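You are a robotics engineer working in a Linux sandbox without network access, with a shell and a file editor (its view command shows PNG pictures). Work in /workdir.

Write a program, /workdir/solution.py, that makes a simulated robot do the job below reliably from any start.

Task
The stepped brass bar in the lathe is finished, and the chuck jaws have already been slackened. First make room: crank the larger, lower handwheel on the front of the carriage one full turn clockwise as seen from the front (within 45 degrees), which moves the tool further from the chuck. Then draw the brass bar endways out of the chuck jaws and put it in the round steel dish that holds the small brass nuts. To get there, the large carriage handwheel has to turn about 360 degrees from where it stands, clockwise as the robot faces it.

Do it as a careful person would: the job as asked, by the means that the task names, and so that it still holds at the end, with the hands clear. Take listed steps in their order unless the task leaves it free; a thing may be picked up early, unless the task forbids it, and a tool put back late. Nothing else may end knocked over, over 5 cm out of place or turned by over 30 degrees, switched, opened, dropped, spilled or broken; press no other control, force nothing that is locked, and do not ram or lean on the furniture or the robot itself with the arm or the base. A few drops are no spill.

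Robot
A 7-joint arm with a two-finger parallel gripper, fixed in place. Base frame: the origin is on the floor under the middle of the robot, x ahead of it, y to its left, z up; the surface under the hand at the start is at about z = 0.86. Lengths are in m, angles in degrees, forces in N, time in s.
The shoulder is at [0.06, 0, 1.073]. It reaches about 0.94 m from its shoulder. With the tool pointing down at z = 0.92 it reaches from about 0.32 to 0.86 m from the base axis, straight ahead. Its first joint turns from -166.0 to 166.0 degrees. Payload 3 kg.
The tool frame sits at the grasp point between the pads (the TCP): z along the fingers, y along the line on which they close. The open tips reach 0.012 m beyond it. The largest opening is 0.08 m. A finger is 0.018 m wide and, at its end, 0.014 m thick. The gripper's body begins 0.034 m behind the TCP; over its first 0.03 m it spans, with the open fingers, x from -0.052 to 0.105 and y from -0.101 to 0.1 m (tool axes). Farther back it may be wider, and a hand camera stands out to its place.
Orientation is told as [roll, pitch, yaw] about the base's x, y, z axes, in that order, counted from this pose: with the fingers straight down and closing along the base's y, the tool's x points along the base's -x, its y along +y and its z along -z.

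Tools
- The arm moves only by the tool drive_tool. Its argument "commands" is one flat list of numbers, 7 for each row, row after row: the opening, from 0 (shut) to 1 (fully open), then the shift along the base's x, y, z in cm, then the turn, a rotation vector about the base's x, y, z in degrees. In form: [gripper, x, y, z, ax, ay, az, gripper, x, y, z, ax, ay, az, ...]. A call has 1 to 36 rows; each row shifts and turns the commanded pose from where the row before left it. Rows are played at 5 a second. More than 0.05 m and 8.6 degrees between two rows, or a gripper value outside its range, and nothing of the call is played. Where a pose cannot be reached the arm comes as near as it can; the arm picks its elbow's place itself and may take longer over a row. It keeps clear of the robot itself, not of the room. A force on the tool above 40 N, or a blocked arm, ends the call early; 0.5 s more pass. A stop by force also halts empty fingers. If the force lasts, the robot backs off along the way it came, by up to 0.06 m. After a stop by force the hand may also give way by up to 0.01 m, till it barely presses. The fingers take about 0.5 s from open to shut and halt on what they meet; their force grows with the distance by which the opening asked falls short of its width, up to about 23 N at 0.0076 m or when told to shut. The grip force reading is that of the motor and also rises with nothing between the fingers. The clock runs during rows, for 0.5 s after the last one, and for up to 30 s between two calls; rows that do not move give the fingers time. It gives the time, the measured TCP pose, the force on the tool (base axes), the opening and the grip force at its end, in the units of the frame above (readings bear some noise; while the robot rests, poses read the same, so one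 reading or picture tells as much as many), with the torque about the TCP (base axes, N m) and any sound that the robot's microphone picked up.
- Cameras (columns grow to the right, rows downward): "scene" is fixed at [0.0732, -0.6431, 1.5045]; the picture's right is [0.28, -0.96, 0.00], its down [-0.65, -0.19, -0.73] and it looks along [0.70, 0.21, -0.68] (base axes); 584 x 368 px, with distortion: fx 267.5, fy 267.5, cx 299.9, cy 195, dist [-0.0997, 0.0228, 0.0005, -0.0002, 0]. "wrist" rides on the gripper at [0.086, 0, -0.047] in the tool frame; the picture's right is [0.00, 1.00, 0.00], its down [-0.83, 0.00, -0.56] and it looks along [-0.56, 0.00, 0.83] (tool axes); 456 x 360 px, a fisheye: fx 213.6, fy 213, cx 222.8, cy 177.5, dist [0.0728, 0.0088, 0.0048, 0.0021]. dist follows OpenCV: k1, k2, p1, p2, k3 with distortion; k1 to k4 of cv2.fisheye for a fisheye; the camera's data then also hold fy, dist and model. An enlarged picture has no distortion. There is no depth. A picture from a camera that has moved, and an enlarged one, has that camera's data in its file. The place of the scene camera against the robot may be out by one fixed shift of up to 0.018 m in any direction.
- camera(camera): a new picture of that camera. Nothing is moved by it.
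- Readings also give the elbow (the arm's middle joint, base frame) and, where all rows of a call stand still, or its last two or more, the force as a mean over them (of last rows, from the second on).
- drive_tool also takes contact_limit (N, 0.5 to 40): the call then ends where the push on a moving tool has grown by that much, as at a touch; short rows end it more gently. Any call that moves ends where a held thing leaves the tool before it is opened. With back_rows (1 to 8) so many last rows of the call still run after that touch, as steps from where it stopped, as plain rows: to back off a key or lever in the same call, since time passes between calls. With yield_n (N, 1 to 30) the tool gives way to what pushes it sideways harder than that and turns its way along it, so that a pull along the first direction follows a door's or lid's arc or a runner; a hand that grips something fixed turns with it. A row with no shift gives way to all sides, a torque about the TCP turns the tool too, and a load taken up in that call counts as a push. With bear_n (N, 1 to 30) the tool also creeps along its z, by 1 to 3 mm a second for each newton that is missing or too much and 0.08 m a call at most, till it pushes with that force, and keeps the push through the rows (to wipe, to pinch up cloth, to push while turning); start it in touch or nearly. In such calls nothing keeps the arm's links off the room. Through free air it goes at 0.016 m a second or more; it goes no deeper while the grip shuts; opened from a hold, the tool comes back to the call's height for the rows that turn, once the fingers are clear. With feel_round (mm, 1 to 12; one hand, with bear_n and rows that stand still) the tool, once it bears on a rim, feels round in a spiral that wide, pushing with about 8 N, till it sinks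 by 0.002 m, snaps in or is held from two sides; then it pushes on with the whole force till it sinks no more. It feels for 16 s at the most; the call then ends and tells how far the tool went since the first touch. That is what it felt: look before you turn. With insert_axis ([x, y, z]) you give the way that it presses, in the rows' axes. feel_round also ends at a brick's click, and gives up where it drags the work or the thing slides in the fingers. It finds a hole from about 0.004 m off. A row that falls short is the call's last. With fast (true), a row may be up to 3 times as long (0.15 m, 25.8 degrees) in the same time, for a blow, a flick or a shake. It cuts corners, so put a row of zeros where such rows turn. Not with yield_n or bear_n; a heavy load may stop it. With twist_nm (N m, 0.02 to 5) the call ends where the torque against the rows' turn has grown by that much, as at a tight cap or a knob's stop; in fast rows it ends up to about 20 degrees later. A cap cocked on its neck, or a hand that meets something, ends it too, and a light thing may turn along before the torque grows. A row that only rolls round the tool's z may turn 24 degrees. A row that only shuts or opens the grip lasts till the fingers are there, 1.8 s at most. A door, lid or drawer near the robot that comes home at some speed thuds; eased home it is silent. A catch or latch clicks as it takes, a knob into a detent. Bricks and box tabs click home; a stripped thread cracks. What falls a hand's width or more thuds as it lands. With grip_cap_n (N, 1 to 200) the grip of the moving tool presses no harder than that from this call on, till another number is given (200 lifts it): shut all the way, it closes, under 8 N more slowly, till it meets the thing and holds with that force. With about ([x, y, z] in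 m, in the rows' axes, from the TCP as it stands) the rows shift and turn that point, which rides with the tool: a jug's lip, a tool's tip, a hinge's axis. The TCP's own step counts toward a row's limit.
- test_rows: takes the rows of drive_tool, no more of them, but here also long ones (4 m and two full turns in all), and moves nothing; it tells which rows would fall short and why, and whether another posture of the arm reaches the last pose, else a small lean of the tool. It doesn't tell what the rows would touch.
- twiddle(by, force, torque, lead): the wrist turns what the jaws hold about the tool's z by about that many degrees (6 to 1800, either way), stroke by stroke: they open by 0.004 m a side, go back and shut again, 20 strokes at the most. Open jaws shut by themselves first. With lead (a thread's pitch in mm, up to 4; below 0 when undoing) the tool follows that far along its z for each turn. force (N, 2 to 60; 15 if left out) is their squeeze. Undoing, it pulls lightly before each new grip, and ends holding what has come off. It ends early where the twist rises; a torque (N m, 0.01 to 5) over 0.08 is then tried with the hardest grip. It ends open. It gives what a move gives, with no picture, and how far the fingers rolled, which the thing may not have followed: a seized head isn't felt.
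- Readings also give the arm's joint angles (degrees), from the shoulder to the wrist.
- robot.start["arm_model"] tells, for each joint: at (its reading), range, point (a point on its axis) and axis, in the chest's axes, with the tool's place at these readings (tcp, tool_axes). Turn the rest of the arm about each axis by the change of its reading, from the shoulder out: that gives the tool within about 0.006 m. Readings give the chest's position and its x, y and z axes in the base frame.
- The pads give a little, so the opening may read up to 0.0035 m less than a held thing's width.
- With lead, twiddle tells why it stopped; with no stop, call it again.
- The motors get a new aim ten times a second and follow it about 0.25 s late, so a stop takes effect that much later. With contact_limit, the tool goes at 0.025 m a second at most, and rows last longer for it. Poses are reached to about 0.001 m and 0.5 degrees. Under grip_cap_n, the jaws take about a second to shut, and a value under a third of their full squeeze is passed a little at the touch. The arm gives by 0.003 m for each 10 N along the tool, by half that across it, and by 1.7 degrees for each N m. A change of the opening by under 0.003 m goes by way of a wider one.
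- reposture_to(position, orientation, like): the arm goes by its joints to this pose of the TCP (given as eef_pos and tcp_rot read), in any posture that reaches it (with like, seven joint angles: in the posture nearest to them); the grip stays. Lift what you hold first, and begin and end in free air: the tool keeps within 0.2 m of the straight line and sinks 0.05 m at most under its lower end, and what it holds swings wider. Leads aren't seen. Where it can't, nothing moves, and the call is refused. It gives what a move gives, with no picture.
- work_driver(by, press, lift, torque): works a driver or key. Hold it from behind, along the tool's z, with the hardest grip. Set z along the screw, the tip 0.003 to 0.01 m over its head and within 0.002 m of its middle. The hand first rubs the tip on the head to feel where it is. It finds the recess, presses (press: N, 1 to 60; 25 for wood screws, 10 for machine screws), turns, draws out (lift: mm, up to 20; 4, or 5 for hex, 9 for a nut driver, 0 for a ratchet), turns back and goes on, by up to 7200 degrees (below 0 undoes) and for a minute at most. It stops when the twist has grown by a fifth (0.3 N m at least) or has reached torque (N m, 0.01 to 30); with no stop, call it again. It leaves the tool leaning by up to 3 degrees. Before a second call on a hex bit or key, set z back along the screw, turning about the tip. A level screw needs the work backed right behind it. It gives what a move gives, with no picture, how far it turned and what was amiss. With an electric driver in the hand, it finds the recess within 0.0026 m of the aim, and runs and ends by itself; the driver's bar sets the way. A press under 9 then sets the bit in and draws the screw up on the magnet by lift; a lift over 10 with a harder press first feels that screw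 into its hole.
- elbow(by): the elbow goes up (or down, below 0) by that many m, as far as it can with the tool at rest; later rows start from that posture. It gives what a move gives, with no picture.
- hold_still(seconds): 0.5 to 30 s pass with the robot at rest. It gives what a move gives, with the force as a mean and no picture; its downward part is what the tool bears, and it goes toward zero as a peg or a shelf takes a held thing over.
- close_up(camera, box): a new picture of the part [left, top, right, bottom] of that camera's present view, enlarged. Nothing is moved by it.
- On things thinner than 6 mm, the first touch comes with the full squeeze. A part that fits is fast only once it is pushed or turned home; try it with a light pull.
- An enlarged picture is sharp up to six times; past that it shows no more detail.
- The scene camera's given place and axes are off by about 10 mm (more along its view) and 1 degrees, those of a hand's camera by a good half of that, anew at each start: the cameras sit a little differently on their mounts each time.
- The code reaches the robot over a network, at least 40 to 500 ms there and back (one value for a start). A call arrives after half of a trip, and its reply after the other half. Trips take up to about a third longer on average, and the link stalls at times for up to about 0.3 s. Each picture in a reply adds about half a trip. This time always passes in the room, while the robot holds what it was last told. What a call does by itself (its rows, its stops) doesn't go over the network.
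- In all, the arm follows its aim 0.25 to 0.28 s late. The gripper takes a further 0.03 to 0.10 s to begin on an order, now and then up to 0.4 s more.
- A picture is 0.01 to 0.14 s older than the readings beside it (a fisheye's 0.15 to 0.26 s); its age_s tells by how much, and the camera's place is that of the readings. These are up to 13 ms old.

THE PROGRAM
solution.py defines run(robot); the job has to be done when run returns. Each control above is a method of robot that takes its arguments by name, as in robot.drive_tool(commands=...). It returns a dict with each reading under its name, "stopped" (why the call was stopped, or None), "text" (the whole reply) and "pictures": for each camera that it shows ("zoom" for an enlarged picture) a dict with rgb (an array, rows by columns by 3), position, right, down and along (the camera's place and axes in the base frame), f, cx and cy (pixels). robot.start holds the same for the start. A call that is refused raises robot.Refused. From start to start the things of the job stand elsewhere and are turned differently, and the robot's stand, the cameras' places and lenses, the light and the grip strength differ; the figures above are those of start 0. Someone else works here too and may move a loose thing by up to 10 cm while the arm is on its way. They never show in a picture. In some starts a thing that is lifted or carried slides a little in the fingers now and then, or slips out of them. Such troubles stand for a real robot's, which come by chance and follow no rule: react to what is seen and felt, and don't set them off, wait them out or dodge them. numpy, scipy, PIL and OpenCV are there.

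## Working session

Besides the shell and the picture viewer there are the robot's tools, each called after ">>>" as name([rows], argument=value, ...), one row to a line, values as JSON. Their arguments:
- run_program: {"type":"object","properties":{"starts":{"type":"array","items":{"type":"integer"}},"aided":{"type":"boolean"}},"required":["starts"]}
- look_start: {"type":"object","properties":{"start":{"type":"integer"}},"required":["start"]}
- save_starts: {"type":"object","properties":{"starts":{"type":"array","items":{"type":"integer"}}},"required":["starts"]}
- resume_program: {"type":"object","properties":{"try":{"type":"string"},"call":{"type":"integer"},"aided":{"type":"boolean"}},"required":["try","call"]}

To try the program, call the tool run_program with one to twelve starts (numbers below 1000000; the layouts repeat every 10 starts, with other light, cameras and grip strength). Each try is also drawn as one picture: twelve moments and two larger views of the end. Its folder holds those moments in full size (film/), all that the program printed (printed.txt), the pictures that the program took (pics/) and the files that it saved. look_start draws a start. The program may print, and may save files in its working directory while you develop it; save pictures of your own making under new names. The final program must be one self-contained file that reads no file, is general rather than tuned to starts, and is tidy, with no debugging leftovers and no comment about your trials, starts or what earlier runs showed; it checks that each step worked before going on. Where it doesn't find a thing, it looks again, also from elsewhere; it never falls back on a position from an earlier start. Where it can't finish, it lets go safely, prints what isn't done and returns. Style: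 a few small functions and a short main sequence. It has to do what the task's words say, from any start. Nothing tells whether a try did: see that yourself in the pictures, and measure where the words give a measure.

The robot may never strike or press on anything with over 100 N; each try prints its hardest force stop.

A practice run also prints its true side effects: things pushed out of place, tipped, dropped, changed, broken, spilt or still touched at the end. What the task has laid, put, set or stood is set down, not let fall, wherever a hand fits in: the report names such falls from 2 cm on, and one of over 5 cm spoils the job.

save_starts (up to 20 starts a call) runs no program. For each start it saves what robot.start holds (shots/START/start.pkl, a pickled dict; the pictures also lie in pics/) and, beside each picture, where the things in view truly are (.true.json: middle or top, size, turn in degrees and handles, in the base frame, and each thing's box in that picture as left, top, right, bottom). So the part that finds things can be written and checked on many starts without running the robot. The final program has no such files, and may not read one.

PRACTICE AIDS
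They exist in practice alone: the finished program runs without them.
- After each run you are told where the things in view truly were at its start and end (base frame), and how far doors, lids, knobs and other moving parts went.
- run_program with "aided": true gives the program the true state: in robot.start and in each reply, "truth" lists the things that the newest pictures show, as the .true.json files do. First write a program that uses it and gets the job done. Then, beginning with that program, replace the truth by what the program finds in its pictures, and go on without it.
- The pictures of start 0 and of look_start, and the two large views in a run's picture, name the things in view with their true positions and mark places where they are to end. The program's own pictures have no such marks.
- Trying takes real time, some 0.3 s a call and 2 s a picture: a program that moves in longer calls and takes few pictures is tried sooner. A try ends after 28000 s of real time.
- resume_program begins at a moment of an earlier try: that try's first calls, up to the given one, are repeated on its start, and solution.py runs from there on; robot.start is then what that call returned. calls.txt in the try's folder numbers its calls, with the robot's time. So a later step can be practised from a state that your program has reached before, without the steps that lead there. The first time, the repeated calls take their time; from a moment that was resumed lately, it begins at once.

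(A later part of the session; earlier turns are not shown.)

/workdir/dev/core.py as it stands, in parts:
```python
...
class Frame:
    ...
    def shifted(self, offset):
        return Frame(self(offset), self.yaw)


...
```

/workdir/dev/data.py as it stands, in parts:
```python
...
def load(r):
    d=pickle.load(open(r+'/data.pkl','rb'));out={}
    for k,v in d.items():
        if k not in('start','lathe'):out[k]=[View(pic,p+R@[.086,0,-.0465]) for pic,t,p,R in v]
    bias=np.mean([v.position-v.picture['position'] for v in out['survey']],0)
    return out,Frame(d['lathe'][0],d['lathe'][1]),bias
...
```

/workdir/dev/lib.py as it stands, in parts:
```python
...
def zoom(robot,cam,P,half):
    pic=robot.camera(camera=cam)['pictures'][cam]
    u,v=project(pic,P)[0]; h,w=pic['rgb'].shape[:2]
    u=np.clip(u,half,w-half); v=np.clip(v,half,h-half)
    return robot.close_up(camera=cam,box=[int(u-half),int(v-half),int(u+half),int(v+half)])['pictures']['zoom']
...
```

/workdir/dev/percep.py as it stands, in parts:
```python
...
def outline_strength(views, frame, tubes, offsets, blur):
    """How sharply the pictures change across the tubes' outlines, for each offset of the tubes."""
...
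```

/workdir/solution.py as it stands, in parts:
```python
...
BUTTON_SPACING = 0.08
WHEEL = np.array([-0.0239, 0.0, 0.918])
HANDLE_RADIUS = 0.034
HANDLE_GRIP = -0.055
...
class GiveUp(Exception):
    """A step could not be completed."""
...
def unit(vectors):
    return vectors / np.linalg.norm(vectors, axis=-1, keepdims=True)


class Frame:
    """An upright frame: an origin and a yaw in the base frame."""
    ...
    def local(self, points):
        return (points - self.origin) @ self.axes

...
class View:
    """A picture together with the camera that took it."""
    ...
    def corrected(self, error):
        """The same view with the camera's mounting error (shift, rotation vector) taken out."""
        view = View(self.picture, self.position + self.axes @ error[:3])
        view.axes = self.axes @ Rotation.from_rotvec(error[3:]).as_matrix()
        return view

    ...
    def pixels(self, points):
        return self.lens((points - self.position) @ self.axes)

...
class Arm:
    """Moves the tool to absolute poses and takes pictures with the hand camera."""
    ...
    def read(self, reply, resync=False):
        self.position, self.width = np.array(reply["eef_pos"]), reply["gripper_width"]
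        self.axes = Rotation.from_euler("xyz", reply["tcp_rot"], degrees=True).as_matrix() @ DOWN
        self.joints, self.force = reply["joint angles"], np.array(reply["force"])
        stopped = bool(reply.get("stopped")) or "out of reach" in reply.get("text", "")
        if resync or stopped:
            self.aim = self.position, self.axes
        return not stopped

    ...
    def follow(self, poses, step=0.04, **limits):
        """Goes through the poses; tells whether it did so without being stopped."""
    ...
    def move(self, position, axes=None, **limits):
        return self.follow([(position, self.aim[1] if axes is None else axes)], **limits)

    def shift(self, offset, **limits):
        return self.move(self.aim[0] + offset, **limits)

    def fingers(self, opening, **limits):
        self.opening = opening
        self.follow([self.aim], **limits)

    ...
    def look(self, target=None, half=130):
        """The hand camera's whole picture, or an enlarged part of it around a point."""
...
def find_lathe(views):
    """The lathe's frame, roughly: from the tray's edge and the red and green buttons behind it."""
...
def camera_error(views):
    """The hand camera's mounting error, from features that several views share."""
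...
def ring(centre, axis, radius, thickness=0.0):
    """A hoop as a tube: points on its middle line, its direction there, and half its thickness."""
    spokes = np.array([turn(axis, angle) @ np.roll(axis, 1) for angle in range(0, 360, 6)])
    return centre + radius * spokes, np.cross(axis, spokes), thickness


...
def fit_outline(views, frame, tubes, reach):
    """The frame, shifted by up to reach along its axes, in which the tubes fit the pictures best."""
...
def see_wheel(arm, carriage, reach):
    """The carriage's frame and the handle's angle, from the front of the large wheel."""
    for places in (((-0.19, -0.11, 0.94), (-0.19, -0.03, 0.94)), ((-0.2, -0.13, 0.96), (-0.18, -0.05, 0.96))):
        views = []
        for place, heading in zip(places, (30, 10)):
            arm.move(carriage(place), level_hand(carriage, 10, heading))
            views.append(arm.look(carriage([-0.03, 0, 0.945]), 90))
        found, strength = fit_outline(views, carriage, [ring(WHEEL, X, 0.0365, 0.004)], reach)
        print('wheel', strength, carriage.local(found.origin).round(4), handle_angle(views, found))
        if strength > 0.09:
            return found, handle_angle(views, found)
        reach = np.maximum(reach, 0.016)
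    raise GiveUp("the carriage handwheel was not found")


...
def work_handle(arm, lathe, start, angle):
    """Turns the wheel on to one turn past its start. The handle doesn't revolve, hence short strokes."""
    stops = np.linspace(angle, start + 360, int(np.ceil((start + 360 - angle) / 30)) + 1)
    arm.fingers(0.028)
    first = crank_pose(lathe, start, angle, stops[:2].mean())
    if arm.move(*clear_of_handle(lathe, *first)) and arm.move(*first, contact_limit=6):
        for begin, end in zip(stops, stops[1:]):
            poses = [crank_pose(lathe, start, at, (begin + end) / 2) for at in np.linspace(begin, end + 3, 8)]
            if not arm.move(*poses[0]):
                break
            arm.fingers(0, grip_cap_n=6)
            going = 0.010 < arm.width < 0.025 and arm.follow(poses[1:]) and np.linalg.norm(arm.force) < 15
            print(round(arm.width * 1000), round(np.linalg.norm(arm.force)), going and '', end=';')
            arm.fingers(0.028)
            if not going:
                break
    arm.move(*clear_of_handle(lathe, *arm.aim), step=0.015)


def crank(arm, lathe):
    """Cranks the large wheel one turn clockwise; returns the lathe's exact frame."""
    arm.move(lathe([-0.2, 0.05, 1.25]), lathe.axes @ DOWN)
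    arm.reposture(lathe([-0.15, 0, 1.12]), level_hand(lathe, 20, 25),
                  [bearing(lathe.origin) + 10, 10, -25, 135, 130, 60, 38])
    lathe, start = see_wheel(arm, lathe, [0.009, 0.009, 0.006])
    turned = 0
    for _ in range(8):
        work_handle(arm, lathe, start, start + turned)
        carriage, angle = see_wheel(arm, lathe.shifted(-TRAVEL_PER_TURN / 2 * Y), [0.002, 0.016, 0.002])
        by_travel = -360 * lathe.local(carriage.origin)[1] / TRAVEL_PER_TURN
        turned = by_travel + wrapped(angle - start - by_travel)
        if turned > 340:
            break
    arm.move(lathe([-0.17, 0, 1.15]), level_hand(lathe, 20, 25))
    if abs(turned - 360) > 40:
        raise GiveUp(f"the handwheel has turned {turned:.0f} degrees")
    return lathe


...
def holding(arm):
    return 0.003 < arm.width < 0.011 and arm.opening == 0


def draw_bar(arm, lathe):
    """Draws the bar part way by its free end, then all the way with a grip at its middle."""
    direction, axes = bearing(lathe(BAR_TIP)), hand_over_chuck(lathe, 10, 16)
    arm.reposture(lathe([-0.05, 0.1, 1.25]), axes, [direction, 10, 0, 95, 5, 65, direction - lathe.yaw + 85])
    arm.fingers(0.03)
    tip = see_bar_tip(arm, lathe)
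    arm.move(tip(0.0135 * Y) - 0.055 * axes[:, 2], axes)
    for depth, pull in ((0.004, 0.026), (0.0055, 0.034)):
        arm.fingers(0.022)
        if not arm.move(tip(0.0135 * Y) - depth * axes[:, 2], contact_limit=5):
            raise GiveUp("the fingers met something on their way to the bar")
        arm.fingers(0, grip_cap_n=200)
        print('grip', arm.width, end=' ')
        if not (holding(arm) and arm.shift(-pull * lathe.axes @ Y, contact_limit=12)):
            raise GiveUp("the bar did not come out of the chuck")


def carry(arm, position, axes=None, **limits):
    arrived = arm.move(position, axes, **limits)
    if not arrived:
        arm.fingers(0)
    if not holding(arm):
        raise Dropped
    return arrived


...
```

>>> run_program(starts=[21,28,34])

```text
start 21: the program ran to its end; ended at 162 s after 116 calls; force stops 0; side effects: none; picture: runs/016_start21/film.png
truly, at the start (base frame, m): large carriage handwheel middle [0.64, 0.231, 0.92], turned to 1890.0 degrees (shut 0.0, open 360.0); steel parts dish middle [0.163, 0.33, 0.881], turned 40.0 degrees; direction switch middle [0.394, 0.486, 0.985], turned to 45.0 degrees (shut -45.0, open 45.0); tool post lever middle [0.673, 0.278, 1.101], turned to 0.0 degrees (shut 0.0, open 90.0); chuck jaw middle [0.574, 0.469, 1.045], slid to 0.0008 (shut -0.001, open 0.009); black rubber mat middle [0.47, 0.613, 1.127], turned -45.0 degrees; chuck jaw middle [0.594, 0.488, 1.075], slid to 0.0008 (shut -0.001, open 0.009); speed dial middle [0.34, 0.541, 0.987], turned to 40.0 degrees (shut -120.0, open 120.0); lathe chuck middle [0.564, 0.511, 1.052], turned to -0.0 degrees (shut 0.0, open 360.0); swarf-covered tool holder middle [0.67, 0.335, 1.073], turned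 -45.0 degrees; cross slide handwheel middle [0.626, 0.197, 0.998], turned to 0.0 degrees (shut 0.0, open 360.0); red stop button middle [0.392, 0.488, 0.932], slid to -0.0 (shut 0.0, open 0.005); spare union nut middle [0.186, 0.317, 0.878], turned 132.0 degrees
truly, at the end (base frame, m): large carriage handwheel middle [0.655, 0.217, 0.92], turned to 2253.0 degrees (shut 0.0, open 360.0); stepped brass bar middle [0.175, 0.37, 0.878], turned 78.0 degrees; steel parts dish middle [0.163, 0.33, 0.881], turned 40.0 degrees; spare union nut middle [0.183, 0.347, 0.878], turned 40.0 degrees; spare union nut middle [0.154, 0.354, 0.878], turned 63.0 degrees; spare union nut middle [0.186, 0.317, 0.878], turned 132.0 degrees; spare union nut middle [0.137, 0.328, 0.878], turned 86.0 degrees; spare union nut middle [0.157, 0.305, 0.878], turned 109.0 degrees; speed dial middle [0.34, 0.541, 0.987], turned to 40.0 degrees (shut -120.0, open 120.0); direction switch middle [0.394, 0.486, 0.985], turned to 45.0 degrees (shut -45.0, open 45.0); green start button middle [0.336, 0.546, 0.932], slid to -0.0 (shut 0.0, open 0.005); red stop button middle [0.392, 0.488, 0.932], slid to -0.0 (shut 0.0, open 0.005); red isolator switch middle [0.139, 0.625, 0.93], turned to 90.0 degrees (shut 0.0, open 90.0); black rubber mat middle [0.47, 0.613, 1.127], turned -45.0 degrees; belt door middle [0.37, 0.711, 1.015], turned to 0.0 degrees (shut 0.0, open 88.0); chuck jaw middle [0.574, 0.469, 1.045], slid to 0.0009 (shut -0.001, open 0.009)
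truly, parts that move: large carriage handwheel turns from 0 (shut) to 360 (open) degrees: 1890 at the start, 1889.9 to 2253 on the way, 2253 at the end; direction switch turns from -45 (shut) to 45 (open) degrees: 45 at the start, 45 to 45 on the way, 45 at the end; tool post lever turns from 0 (shut) to 90 (open) degrees: 0 at the start, 0 to 0 on the way, 0 at the end; chuck jaw slides from -1 (shut) to 9 (open) mm: 0.8 at the start, 0.8 to 0.9 on the way, 0.9 at the end; speed dial turns from -120 (shut) to 120 (open) degrees: 40 at the start, 40 to 40 on the way, 40 at the end; lathe chuck turns from 0 (shut) to 360 (open) degrees: -0 at the start, -0 to -0 on the way, 0 at the end; cross slide handwheel turns from 0 (shut) to 360 (open) degrees: 0 at the start, 0 to 0.2 on the way, 0.2 at the end; red stop button slides from 0 (shut) to 5 (open) mm: -0 at the start, -0 to -0 on the way, -0 at the end
wheel 0.15489088 [ 0.0027  0.0004 -0.0004] 0
13 2 ;14 2 ;15 3 ;16 5 ;18 4 ;20 4 ;18 4 ;15 4 ;14 3 ;13 4 ;13 2 ;13 4 ;wheel 0.1513393 [ 0.0014 -0.0102 -0.0007] 2
bar [ 0.0004 -0.0008  0.0011] 0.22841217
grip 0.0073 grip 0.0069 dish 0.21571572 0.1675889 811 [ 0.164  0.331 -0.   ]
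over 0.12822527 [-0.0006  0.0011  0.    ]
at [ 0.0006 -0.0004  0.0013]

start 28: the program ran to its end; ended at 196 s after 116 calls; force stops 0; side effects: none; picture: runs/016_start28/film.png
truly, at the start (base frame, m): large carriage handwheel middle [0.428, 0.514, 0.92], turned to 1890.0 degrees (shut 0.0, open 360.0); stepped brass bar middle [0.379, 0.766, 1.051], turned 45.0 degrees; steel parts dish middle [0.15, 0.481, 0.881], turned 69.0 degrees; cross slide handwheel middle [0.414, 0.48, 0.998], turned to 0.0 degrees (shut 0.0, open 360.0); tool post lever middle [0.461, 0.561, 1.101], turned to 0.0 degrees (shut 0.0, open 90.0); top slide middle [0.491, 0.565, 1.038], slid to -0.0 (shut -0.008, open 0.03); spare union nut middle [0.157, 0.456, 0.878], turned 138.0 degrees; swarf-covered tool holder middle [0.458, 0.618, 1.073], turned -45.0 degrees; spare union nut middle [0.176, 0.48, 0.878], turned 161.0 degrees
truly, at the end (base frame, m): large carriage handwheel middle [0.442, 0.5, 0.92], turned to 2250.4 degrees (shut 0.0, open 360.0); stepped brass bar middle [0.179, 0.455, 0.878], turned 77.0 degrees; steel parts dish middle [0.15, 0.481, 0.881], turned 69.0 degrees; spare union nut middle [0.159, 0.505, 0.878], turned 69.0 degrees; spare union nut middle [0.176, 0.48, 0.878], turned 161.0 degrees; spare union nut middle [0.13, 0.497, 0.878], turned 92.0 degrees; spare union nut middle [0.157, 0.456, 0.878], turned 138.0 degrees; spare union nut middle [0.128, 0.466, 0.878], turned 115.0 degrees; cross slide handwheel middle [0.428, 0.466, 0.998], turned to 0.2 degrees (shut 0.0, open 360.0); direction switch middle [0.182, 0.769, 0.985], turned to 45.0 degrees (shut -45.0, open 45.0); red stop button middle [0.18, 0.771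, 0.932], slid to -0.0 (shut 0.0, open 0.005); swarf-covered tool holder middle [0.472, 0.604, 1.073], turned -45.0 degrees; chuck jaw middle [0.362, 0.752, 1.045], slid to 0.0008 (shut -0.001, open 0.009); tool post lever middle [0.475, 0.547, 1.101], turned to 0.0 degrees (shut 0.0, open 90.0); speed dial middle [0.128, 0.824, 0.987], turned to 40.0 degrees (shut -120.0, open 120.0); top slide middle [0.505, 0.55, 1.038], slid to -0.0 (shut -0.008, open 0.03)
truly, parts that move: large carriage handwheel turns from 0 (shut) to 360 (open) degrees: 1890 at the start, 1889.7 to 2250.4 on the way, 2250.4 at the end; cross slide handwheel turns from 0 (shut) to 360 (open) degrees: 0 at the start, 0 to 0.2 on the way, 0.2 at the end; tool post lever turns from 0 (shut) to 90 (open) degrees: 0 at the start, 0 to 0 on the way, 0 at the end; top slide slides from -8 (shut) to 30 (open) mm: -0 at the start, -0 to -0 on the way, -0 at the end; direction switch turns from -45 (shut) to 45 (open) degrees: 45 at the start, 45 to 45 on the way, 45 at the end; chuck jaw slides from -1 (shut) to 9 (open) mm: 0.8 at the start, 0.8 to 0.8 on the way, 0.8 at the end; lathe chuck turns from 0 (shut) to 360 (open) degrees: -0 at the start, -0 to -0 on the way, -0 at the end; red stop button slides from 0 (shut) to 5 (open) mm: -0 at the start, -0 to -0 on the way, -0 at the end
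wheel 0.14511277 [0.0015 0.0004 0.    ] 0
18 4 ;19 5 ;20 7 ;20 4 ;20 4 ;21 5 ;20 3 ;19 4 ;18 4 ;17 5 ;18 5 ;18 5 ;wheel 0.15106493 [ 0.0001 -0.0101 -0.0001] 0
bar [ 0.0004 -0.0008 -0.0031] 0.21854714
grip 0.0068 grip 0.0075 dish 0.23911075 0.16659139 697 [0.15  0.479 0.   ]
over 0.12668723 [0.0001 0.0003 0.    ]
at [ 0.0008 -0.0007  0.    ]

start 34: the program ran to its end; ended at 241 s after 154 calls; force stops 0; side effects: brass blank is still touched; picture: runs/016_start34/film.png
truly, at the start (base frame, m): large carriage handwheel middle [0.569, 0.302, 0.92], turned to 1890.0 degrees (shut 0.0, open 360.0); stepped brass bar middle [0.521, 0.553, 1.051], turned 45.0 degrees; steel parts dish middle [0.243, 0.255, 0.881], turned -143.0 degrees; tool post lever middle [0.603, 0.349, 1.101], turned to 0.0 degrees (shut 0.0, open 90.0); swarf-covered tool holder middle [0.599, 0.406, 1.073], turned -45.0 degrees; chuck jaw middle [0.504, 0.539, 1.045], slid to 0.0008 (shut -0.001, open 0.009); cross slide handwheel middle [0.555, 0.268, 0.998], turned to 0.0 degrees (shut 0.0, open 360.0); chuck jaw middle [0.523, 0.559, 1.075], slid to 0.0008 (shut -0.001, open 0.009); top slide middle [0.633, 0.352, 1.038], slid to -0.0 (shut -0.008, open 0.03); lathe chuck middle [0.493, 0.581, 1.052], turned to -0.0 degrees (shut 0.0, open 360.0); direction switch middle [0.323, 0.557, 0.985], turned to 45.0 degrees (shut -45.0, open 45.0); cross slide middle [0.648, 0.357, 1.004], slid to 0.0 (shut -0.02, open 0.012); black rubber mat middle [0.4, 0.684, 1.127], turned -45.0 degrees; red stop button middle [0.321, 0.559, 0.932], slid to -0.0 (shut 0.0, open 0.005); spare union nut middle [0.269, 0.256, 0.878], turned -97.0 degrees; speed dial middle [0.269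, 0.611, 0.987], turned to 40.0 degrees (shut -120.0, open 120.0)
truly, at the end (base frame, m): large carriage handwheel middle [0.584, 0.287, 0.92], turned to 2263.9 degrees (shut 0.0, open 360.0); stepped brass bar middle [0.543, 0.531, 1.05], turned 44.0 degrees; steel parts dish middle [0.243, 0.255, 0.881], turned -143.0 degrees; chuck jaw middle [0.523, 0.559, 1.075], slid to 0.0008 (shut -0.001, open 0.009); chuck jaw middle [0.504, 0.539, 1.045], slid to 0.0008 (shut -0.001, open 0.009); chuck jaw middle [0.532, 0.567, 1.036], slid to 0.0008 (shut -0.001, open 0.009); lathe chuck middle [0.493, 0.581, 1.052], turned to -0.0 degrees (shut 0.0, open 360.0); swarf-covered tool holder middle [0.614, 0.391, 1.073], turned -45.0 degrees; top slide middle [0.647, 0.338, 1.038], slid to -0.0 (shut -0.008, open 0.03); black rubber mat middle [0.4, 0.684, 1.127], turned -45.0 degrees; cross slide middle [0.663, 0.342, 1.004], slid to 0.0 (shut -0.02, open 0.012); direction switch middle [0.323, 0.557, 0.985], turned to 45.0 degrees (shut -45.0, open 45.0); lathe carriage middle [0.69, 0.355, 0.967], slid to 0.1258 (shut -0.024, open 0.13); red stop button middle [0.321, 0.559, 0.932], slid to -0.0 (shut 0.0, open 0.005); cross slide handwheel middle [0.57, 0.253, 0.998], turned to 0.3 degrees (shut 0.0, open 360.0); speed dial middle [0.269, 0.611, 0.987], turned to 40.0 degrees (shut -120.0, open 120.0)
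truly, parts that move: large carriage handwheel turns from 0 (shut) to 360 (open) degrees: 1890 at the start, 1890 to 2263.9 on the way, 2263.9 at the end; tool post lever turns from 0 (shut) to 90 (open) degrees: 0 at the start, 0 to 0 on the way, 0 at the end; chuck jaw slides from -1 (shut) to 9 (open) mm: 0.8 at the start, 0.8 to 0.8 on the way, 0.8 at the end; cross slide handwheel turns from 0 (shut) to 360 (open) degrees: 0 at the start, 0 to 0.3 on the way, 0.3 at the end; top slide slides from -8 (shut) to 30 (open) mm: -0 at the start, -0 to -0 on the way, -0 at the end; lathe chuck turns from 0 (shut) to 360 (open) degrees: -0 at the start, -0 to -0 on the way, -0 at the end; direction switch turns from -45 (shut) to 45 (open) degrees: 45 at the start, 45 to 45 on the way, 45 at the end; cross slide slides from -20 (shut) to 12 (open) mm: 0 at the start, 0 to 0 on the way, 0 at the end
wheel 0.114720136 [-0.0057 -0.0042  0.0068] 6
13 3 ;0 1 False;wheel 0.11122275 [ 0.0014  0.006  -0.0011] 84
14 3 ;14 7 ;14 3 ;14 3 ;13 4 ;0 1 False;wheel 0.10627736 [ 0.0034  0.0001 -0.0031] -136
0 0 False;wheel 0.10507827 [ 0.0038 -0.0003 -0.0031] -126
0 1 ;0 2 False;wheel 0.11489378 [ 0.0046  0.0001 -0.0042] -126
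13 10 ;13 8 ;13 6 ;13 3 ;13 4 ;wheel 0.10910589 [ 0.0004 -0.0102 -0.0004] 18
bar [ 0.0061  0.0045 -0.0045] 0.22805415
grip 0.0072 grip 0.0069 Not done: GiveUp('the bar did not come out of the chuck') [0.12881472 0.18064265 1.0527    ]
```

```bash
cd /workdir; tail -12 runs/016_start34/calls.txt | tr '\n' ';'; ls runs/016_start34/pics/*.png | xargs -n1 basename | tr '\n' ' '; cat > dev/off.py <<'E'
import json,glob,sys,time,pickle
exec(open('/workdir/solution.py').read())
np.set_printoptions(precision=1,suppress=True,linewidth=170)
LAY={0:(.689,.21,45),1:(.654,.245,45),3:(.636,-.289,0),4:(.583,.316,45),6:(.686,-.289,0),8:(.442,.528,45),9:(.387,-.654,-45)}
LAY.update({7:LAY[0],2:LAY[1],5:LAY[4]})
def true_frame(s):x,y,a=LAY[s%10];return Frame([x,y,0],a)
def pic(f):
    p=json.load(open(f[:-4]+'.json'));p['rgb']=cv2.imread(f)[:,:,::-1].copy();return View(p)
def zooms(r):
    V=[pic(f) for f in sorted(glob.glob(f'/workdir/runs/{r}/pics/*zoom.png'))]
    e=camera_error(V[:4]);return [v.corrected(e) for v in V],true_frame(int(r.split('start')[1])),e
def draw(v,frame,tubes,sc=1.,gain=1.3,im=None,col=(0,255,0)):
    if im is None:im=cv2.resize(np.clip(v.rgb[:,:,::-1]*gain,0,255).astype(np.uint8),None,fx=sc,fy=sc,interpolation=cv2.INTER_CUBIC).copy()
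    for m,dr,th in tubes:
        m,dr=frame(m),dr@frame.axes.T;a=np.cross(dr,m-v.position);h=th/np.sqrt(1-th**2/(a**2).sum(1,keepdims=True))
        for s in(1,-1):
            for u,w in v.pixels(m+s*h*unit(a)):cv2.circle(im,(int((u+.5)*sc),int((w+.5)*sc)),1,col,-1)
    return im
E
cd dev; cat > t5.py <<'E'
from off import *
V,T,e=zooms('016_start34');print(1000*e[:3],np.degrees(e[3:]))
L=find_lathe(V[:4]);print(1000*T.local(L.origin),L.yaw)
W=[ring(WHEEL,X,.0365,.004)]
for reach in(.002,.004,.009):
    F,s=fit_outline(V[4:6],L,W,[reach]*3);print(1000*T.local(F.origin),s)
G,s=fit_outline(V[4:6],T,W,[.001]*3);print(1000*T.local(G.origin),s)
ims=[draw(v,G,W,col=(0,0,255),im=draw(v,F,W)) for v in V[4:6]]
last=cv2.imread(sorted(glob.glob('/workdir/runs/016_start34/film/*.png'))[-1]);last=cv2.resize(last,None,fx=456/last.shape[0],fy=456/last.shape[0])
cv2.imwrite('/tmp/m.png',np.hstack(ims+[last]))
E
python t5.py
```

```text
143 224.2 s close_up;144 226.1 s drive_tool;145 227.9 s drive_tool;146 230.6 s drive_tool;147 231.7 s drive_tool;148 234.1 s drive_tool;149 235.2 s drive_tool;150 236.9 s drive_tool;151 237.9 s drive_tool;152 239.3 s drive_tool;153 240.4 s hold_still;154 240.6 s camera;000_scene.png 000_wrist.png 004_zoom.png 008_zoom.png 012_zoom.png 015_zoom.png 022_zoom.png 025_zoom.png 044_zoom.png 048_zoom.png 088_zoom.png 091_zoom.png 105_zoom.png 108_zoom.png 125_zoom.png 128_zoom.png 159_zoom.png 163_zoom.png 170_zoom.png 173_zoom.png 185_wrist.png [ 5.   0.4 -4.3] [ 0.5 -0.5  0.3]
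[-2.9 -4.1  0. ] 45.05812458048256
[ 0.2 -1.5 -0.8] 0.12482264
[-7.1 -5.3  5.3] 0.11539781
[-7.1 -5.3  5.3] 0.11539781
[-0.3 -1.5 -0.4] 0.12428469
```

View /tmp/m.png

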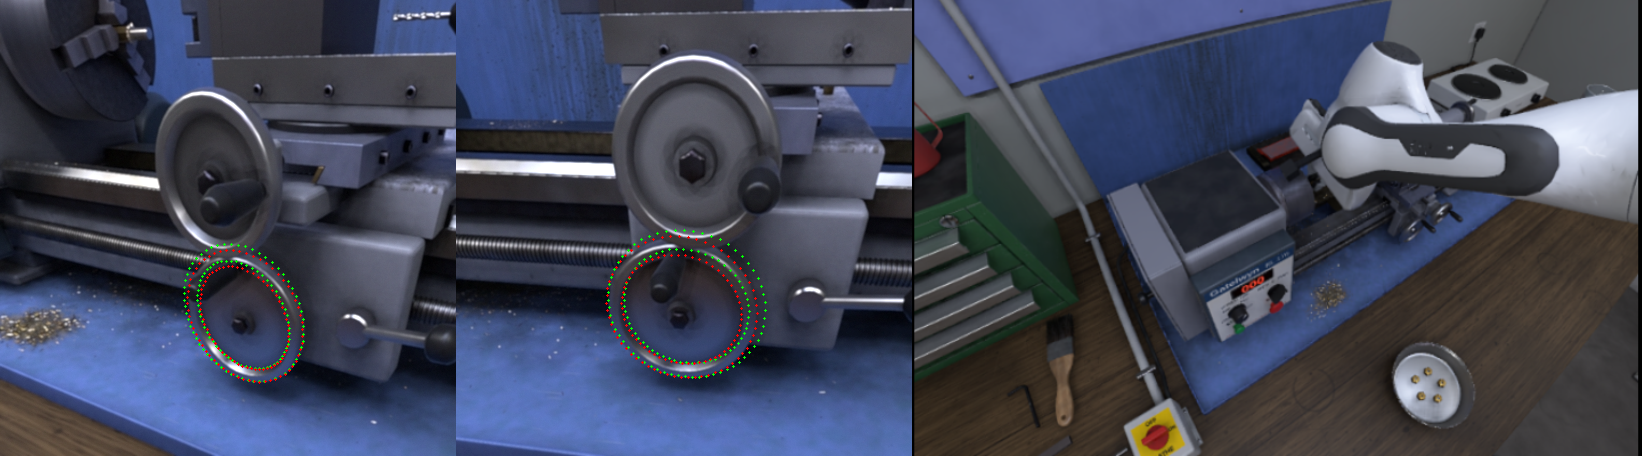

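```bash
cd /workdir && cp solution.py dev/main.py; sed -i "s#/workdir/solution.py#/workdir/dev/main.py#" dev/off.py; cat > dev/resume.py <<'E'

def resumed(robot,opening):
    class R:
        start={**robot.hold_still(seconds=.5),'pictures':robot.camera(camera='wrist')['pictures']}
        def __getattr__(s,n):return getattr(robot,n)
    a=Arm(R());a.opening=opening;return a
E
cat > dev/e12.py <<'E'
def run(robot):
    a=resumed(robot,0);L=Frame([.583,.316,0],45)
    def show(t):print(t,(1000*L.local(a.position)).round(1),(a.force@L.axes).round(1),a.width)
    show('start')
    for i in range(7):
        ok=a.shift(-.004*L.axes@Y,contact_limit=12);show(ok)
        if not ok or i==0:a.look(a.position,70)
E
cat dev/main.py dev/resume.py dev/e12.py > solution.py; cd dev; cat > t6.py <<'E'
from off import *
import data
S=[(d['wheel0'][:2],T) for d,T in map(data.loadc,data.RUNS)]
def test(name,tubes,reach=.003):
    o=[fit_outline(v,T,tubes,[reach]*3) for v,T in S];e=np.array([1000*T.local(F.origin) for (F,s),(d,T) in zip(o,S)])
    print(name,np.round([100*s for F,s in o]),'mean',e.mean(0),'sd',e.std(0))
if __name__=='__main__':
  for R,th in((.026,.0035),(.0265,.0035),(.027,.0035),(.027,.003),(.0265,.004),(.026,.004)):test(('small',R,th),[ring(np.array([-.053,-.013,.998]),X,R,th)])
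  for R,th in((.037,.0035),(.037,.004),(.0365,.0035)):test(('large',R,th),[ring(WHEEL,X,R,th)])
E
python t6.py
```

```text
('small', 0.026, 0.0035) [16. 13. 14. 14. 16. 13.] mean [-2.6  1.  -1.5] sd [1.4 0.5 0.7]
('small', 0.0265, 0.0035) [15. 13. 15. 14. 16. 15.] mean [-2.9  0.7 -1.2] sd [1.5 0.7 1. ]
('small', 0.027, 0.0035) [16. 15. 16. 15. 16. 15.] mean [-3.2  1.  -1.4] sd [0.7 0.8 0.6]
('small', 0.027, 0.003) [17. 14. 16. 16. 16. 16.] mean [-4.3  0.6 -1.1] sd [0.3 0.6 0.3]
('small', 0.0265, 0.004) [15. 14. 16. 15. 16. 15.] mean [-4.  -0.1 -0.9] sd [0.6 0.6 0.5]
('small', 0.026, 0.004) [17. 15. 16. 14. 17. 16.] mean [-4.3 -0.1 -0.6] sd [0.7 0.4 0.4]
('large', 0.037, 0.0035) [14. 14. 12. 13. 13. 14.] mean [-0.5 -0.4  1.2] sd [1.5 1.1 1.3]
('large', 0.037, 0.004) [14. 14. 12. 12. 14. 14.] mean [0.7 0.5 0.3] sd [1.  0.9 0.7]
('large', 0.0365, 0.0035) [15. 15. 12. 12. 14. 15.] mean [-0.8 -0.3  0.8] sd [0.7 0.4 0.6]
```

>>> resume_program(try="016_start34", call=151)

```text
start 34: the program ran to its end; ended at 252 s after 11 calls; force stops 0; side effects: brass blank is still touched; picture: runs/017_start34/film.png
truly, at the start (base frame, m): large carriage handwheel middle [0.569, 0.302, 0.92], turned to 1890.0 degrees (shut 0.0, open 360.0); stepped brass bar middle [0.521, 0.553, 1.051], turned 45.0 degrees; steel parts dish middle [0.243, 0.255, 0.881], turned -143.0 degrees; tool post lever middle [0.603, 0.349, 1.101], turned to 0.0 degrees (shut 0.0, open 90.0); swarf-covered tool holder middle [0.599, 0.406, 1.073], turned -45.0 degrees; chuck jaw middle [0.504, 0.539, 1.045], slid to 0.0008 (shut -0.001, open 0.009); cross slide handwheel middle [0.555, 0.268, 0.998], turned to 0.0 degrees (shut 0.0, open 360.0); chuck jaw middle [0.523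, 0.559, 1.075], slid to 0.0008 (shut -0.001, open 0.009); top slide middle [0.633, 0.352, 1.038], slid to -0.0 (shut -0.008, open 0.03); lathe chuck middle [0.493, 0.581, 1.052], turned to -0.0 degrees (shut 0.0, open 360.0); direction switch middle [0.323, 0.557, 0.985], turned to 45.0 degrees (shut -45.0, open 45.0); cross slide middle [0.648, 0.357, 1.004], slid to 0.0 (shut -0.02, open 0.012); black rubber mat middle [0.4, 0.684, 1.127], turned -45.0 degrees; red stop button middle [0.321, 0.559, 0.932], slid to -0.0 (shut 0.0, open 0.005); spare union nut middle [0.269, 0.256, 0.878], turned -97.0 degrees; speed dial middle [0.269, 0.611, 0.987], turned to 40.0 degrees (shut -120.0, open 120.0)
truly, at the end (base frame, m): large carriage handwheel middle [0.584, 0.287, 0.92], turned to 2262.3 degrees (shut 0.0, open 360.0); stepped brass bar middle [0.557, 0.517, 1.049], turned 51.0 degrees; steel parts dish middle [0.243, 0.255, 0.881], turned -143.0 degrees; lathe chuck middle [0.493, 0.581, 1.052], turned to -0.0 degrees (shut 0.0, open 360.0); swarf-covered tool holder middle [0.614, 0.391, 1.073], turned -45.0 degrees; top slide middle [0.647, 0.338, 1.038], slid to -0.0 (shut -0.008, open 0.03); cross slide middle [0.662, 0.342, 1.004], slid to -0.0 (shut -0.02, open 0.012); lathe carriage middle [0.69, 0.355, 0.967], slid to 0.1257 (shut -0.024, open 0.13); black rubber mat middle [0.4, 0.684, 1.127], turned -45.0 degrees; direction switch middle [0.323, 0.557, 0.985], turned to 45.0 degrees (shut -45.0, open 45.0); cross slide handwheel middle [0.57, 0.253, 0.998], turned to -6.7 degrees (shut 0.0, open 360.0); red stop button middle [0.321, 0.559, 0.932], slid to -0.0 (shut 0.0, open 0.005); speed dial middle [0.269, 0.611, 0.987], turned to 40.0 degrees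 (shut -120.0, open 120.0); green start button middle [0.266, 0.616, 0.932], slid to -0.0 (shut 0.0, open 0.005); belt door middle [0.299, 0.782, 1.015], turned to 0.0 degrees (shut 0.0, open 88.0); black square steel bar middle [0.812, 0.718, 0.873], turned -45.0 degrees
truly, parts that move: large carriage handwheel turns from 0 (shut) to 360 (open) degrees: 1890 at the start, 1890 to 2262.3 on the way, 2262.3 at the end; tool post lever turns from 0 (shut) to 90 (open) degrees: 0 at the start, 0 to 0 on the way, 0 at the end; chuck jaw slides from -1 (shut) to 9 (open) mm: 0.8 at the start, 0.8 to 0.8 on the way, 0.8 at the end; cross slide handwheel turns from 0 (shut) to 360 (open) degrees: 0 at the start, -6.7 to 0.3 on the way, -6.7 at the end; top slide slides from -8 (shut) to 30 (open) mm: -0 at the start, -0 to -0 on the way, -0 at the end; lathe chuck turns from 0 (shut) to 360 (open) degrees: -0 at the start, -0 to -0 on the way, -0 at the end; direction switch turns from -45 (shut) to 45 (open) degrees: 45 at the start, 45 to 45 on the way, 45 at the end; cross slide slides from -20 (shut) to 12 (open) mm: 0 at the start, 0 to 0 on the way, -0 at the end
start [ 121.   182.1 1059.9] [ 6.3 -0.2  2. ] 0.0068
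True [ 121.3  180.  1058.8] [1.1 1.1 1.4] 0.0068
True [ 121.4  175.6 1058.5] [-2.2  0.1  2.1] 0.007
True [ 121.6  172.  1058.2] [0.4 0.1 0.3] 0.007
True [ 121.3  167.9 1059.5] [-0.4  0.6 -0.1] 0.007
True [ 121.3  164.3 1059.8] [-0.3  0.3 -1.9] 0.007
True [ 120.8  161.2 1059.7] [ 2.8  1.9 -1.4] 0.007
True [ 121.1  157.4 1059.8] [-0.1  0.7  0.8] 0.007
```

```bash
cd /workdir/dev && cat > t7.py <<'E'
from t6 import *
for r in('016_start21','016_start28','016_start34'):
    V,T,e=zooms(r);S.append((V[4:6],T))
W=[ring(WHEEL,X,.0365,.004),ring(np.array([-.0573,-.0131,.9974]),X,.026,.004)]
rng=np.random.default_rng(0)
for v,T in S:
    o=[fit_outline(v,T.shifted(rng.uniform(-.005,.005,3)),W,[.009,.009,.006]) for i in range(5)]
    e=np.array([1000*T.local(F.origin) for F,s in o]);print(e.mean(0),np.ptp(e,axis=0),round(min(s for F,s in o),3),end=' ')
    off=np.array(list(product(np.arange(-.012,.0121,.001),repeat=3)));st=outline_strength(v,T,W,off,.0007);b=off[st.argmax()]
    print('second',round(st[np.linalg.norm(off-b,axis=1)>.004].max(),3))
E
time python t7.py
```

```text
[0.3 0.1 0.1] [0.5 0.3 0.4] 0.15 second 0.12
[0.3 0.2 0.2] [0.7 0.4 0.3] 0.146 second 0.121
[ 0.4 -0.1 -0.1] [0.3 0.3 0.4] 0.138 second 0.117
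[ 0.2 -0.6 -0.2] [0.5 0.5 0.2] 0.137 second 0.119
[0.1 0.2 0.1] [0.4 0.3 0.2] 0.149 second 0.129
[-0.2  0.7  0.3] [0.8 0.3 0.3] 0.151 second 0.127
[ 0.5 -1.  -1.8] [0.4 0.3 0.2] 0.158 second 0.129
[ 0.4  0.6 -0.8] [0.6 0.4 0.3] 0.158 second 0.126
[ 0.3 -1.5 -1.2] [0.7 0.3 0.3] 0.138 second 0.121
real	1m37.991s
user	1m34.309s
sys	0m4.885s
```

```bash
cd /workdir && python - <<'E'
s=open('dev/main.py').read()
s=s.replace('''WHEEL = np.array([-0.0239, 0.0, 0.918])
''','''WHEEL = np.array([-0.0237, 0.0, 0.918])
SMALL_WHEEL = np.array([-0.0571, -0.0131, 0.9974])
''')
s=s.replace('''    for places in (((-0.19''','''    rims = [ring(WHEEL, X, 0.0365, 0.004), ring(SMALL_WHEEL, X, 0.026, 0.004)]
    for places in (((-0.19''').replace("fit_outline(views, carriage, [ring(WHEEL, X, 0.0365, 0.004)], reach)","fit_outline(views, carriage, rims, reach)")
s=s.replace("[0.009, 0.009, 0.006])","[0.007, 0.008, 0.004])")
i=s.index("    for depth, pull in ((0.004");j=s.index("def carry(")
s=s[:i]+'''    grip = tip(0.0135 * Y) - 0.005 * axes[:, 2]
    for pull in (0.026, 0.034):
        place, goal = grip, grip - pull * lathe.axes @ Y
        for _ in range(4):
            arm.fingers(0.022)
            if not arm.move(place, contact_limit=5):
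                raise GiveUp("the fingers met something on their way to the bar")
            arm.fingers(0, grip_cap_n=200)
            if not holding(arm):
                raise GiveUp("the fingers did not close on the bar")
            give = np.clip(0.0005 * arm.force @ axes[:, 1], -0.003, 0.003) * axes[:, 1]
            print('grip', arm.width, (arm.force @ axes).round(), end=' ')
            if arm.follow([(place + give, axes), (goal + give, axes)], contact_limit=15):
                break
            place = grip + lathe.axes @ Y * (lathe.local(arm.position) - lathe.local(grip))[1]
        else:
            raise GiveUp("the bar did not come out of the chuck")


'''+s[j:]
s=s.replace('''        if resync or stopped:
''','''        if stopped: print('STOP', (reply['stopped'] or 'reach')[:60])
        if resync or stopped:
''')
s=s.replace('''            print(round(arm.width * 1000), round(np.linalg.norm(arm.force)), going and '', end=';')''','''            print(round(np.linalg.norm(arm.force)), end=',' if going else f' lost {arm.width};')''')
open('dev/main.py','w').write(s)
E
cp dev/main.py solution.py
```

```text
(no output)
```

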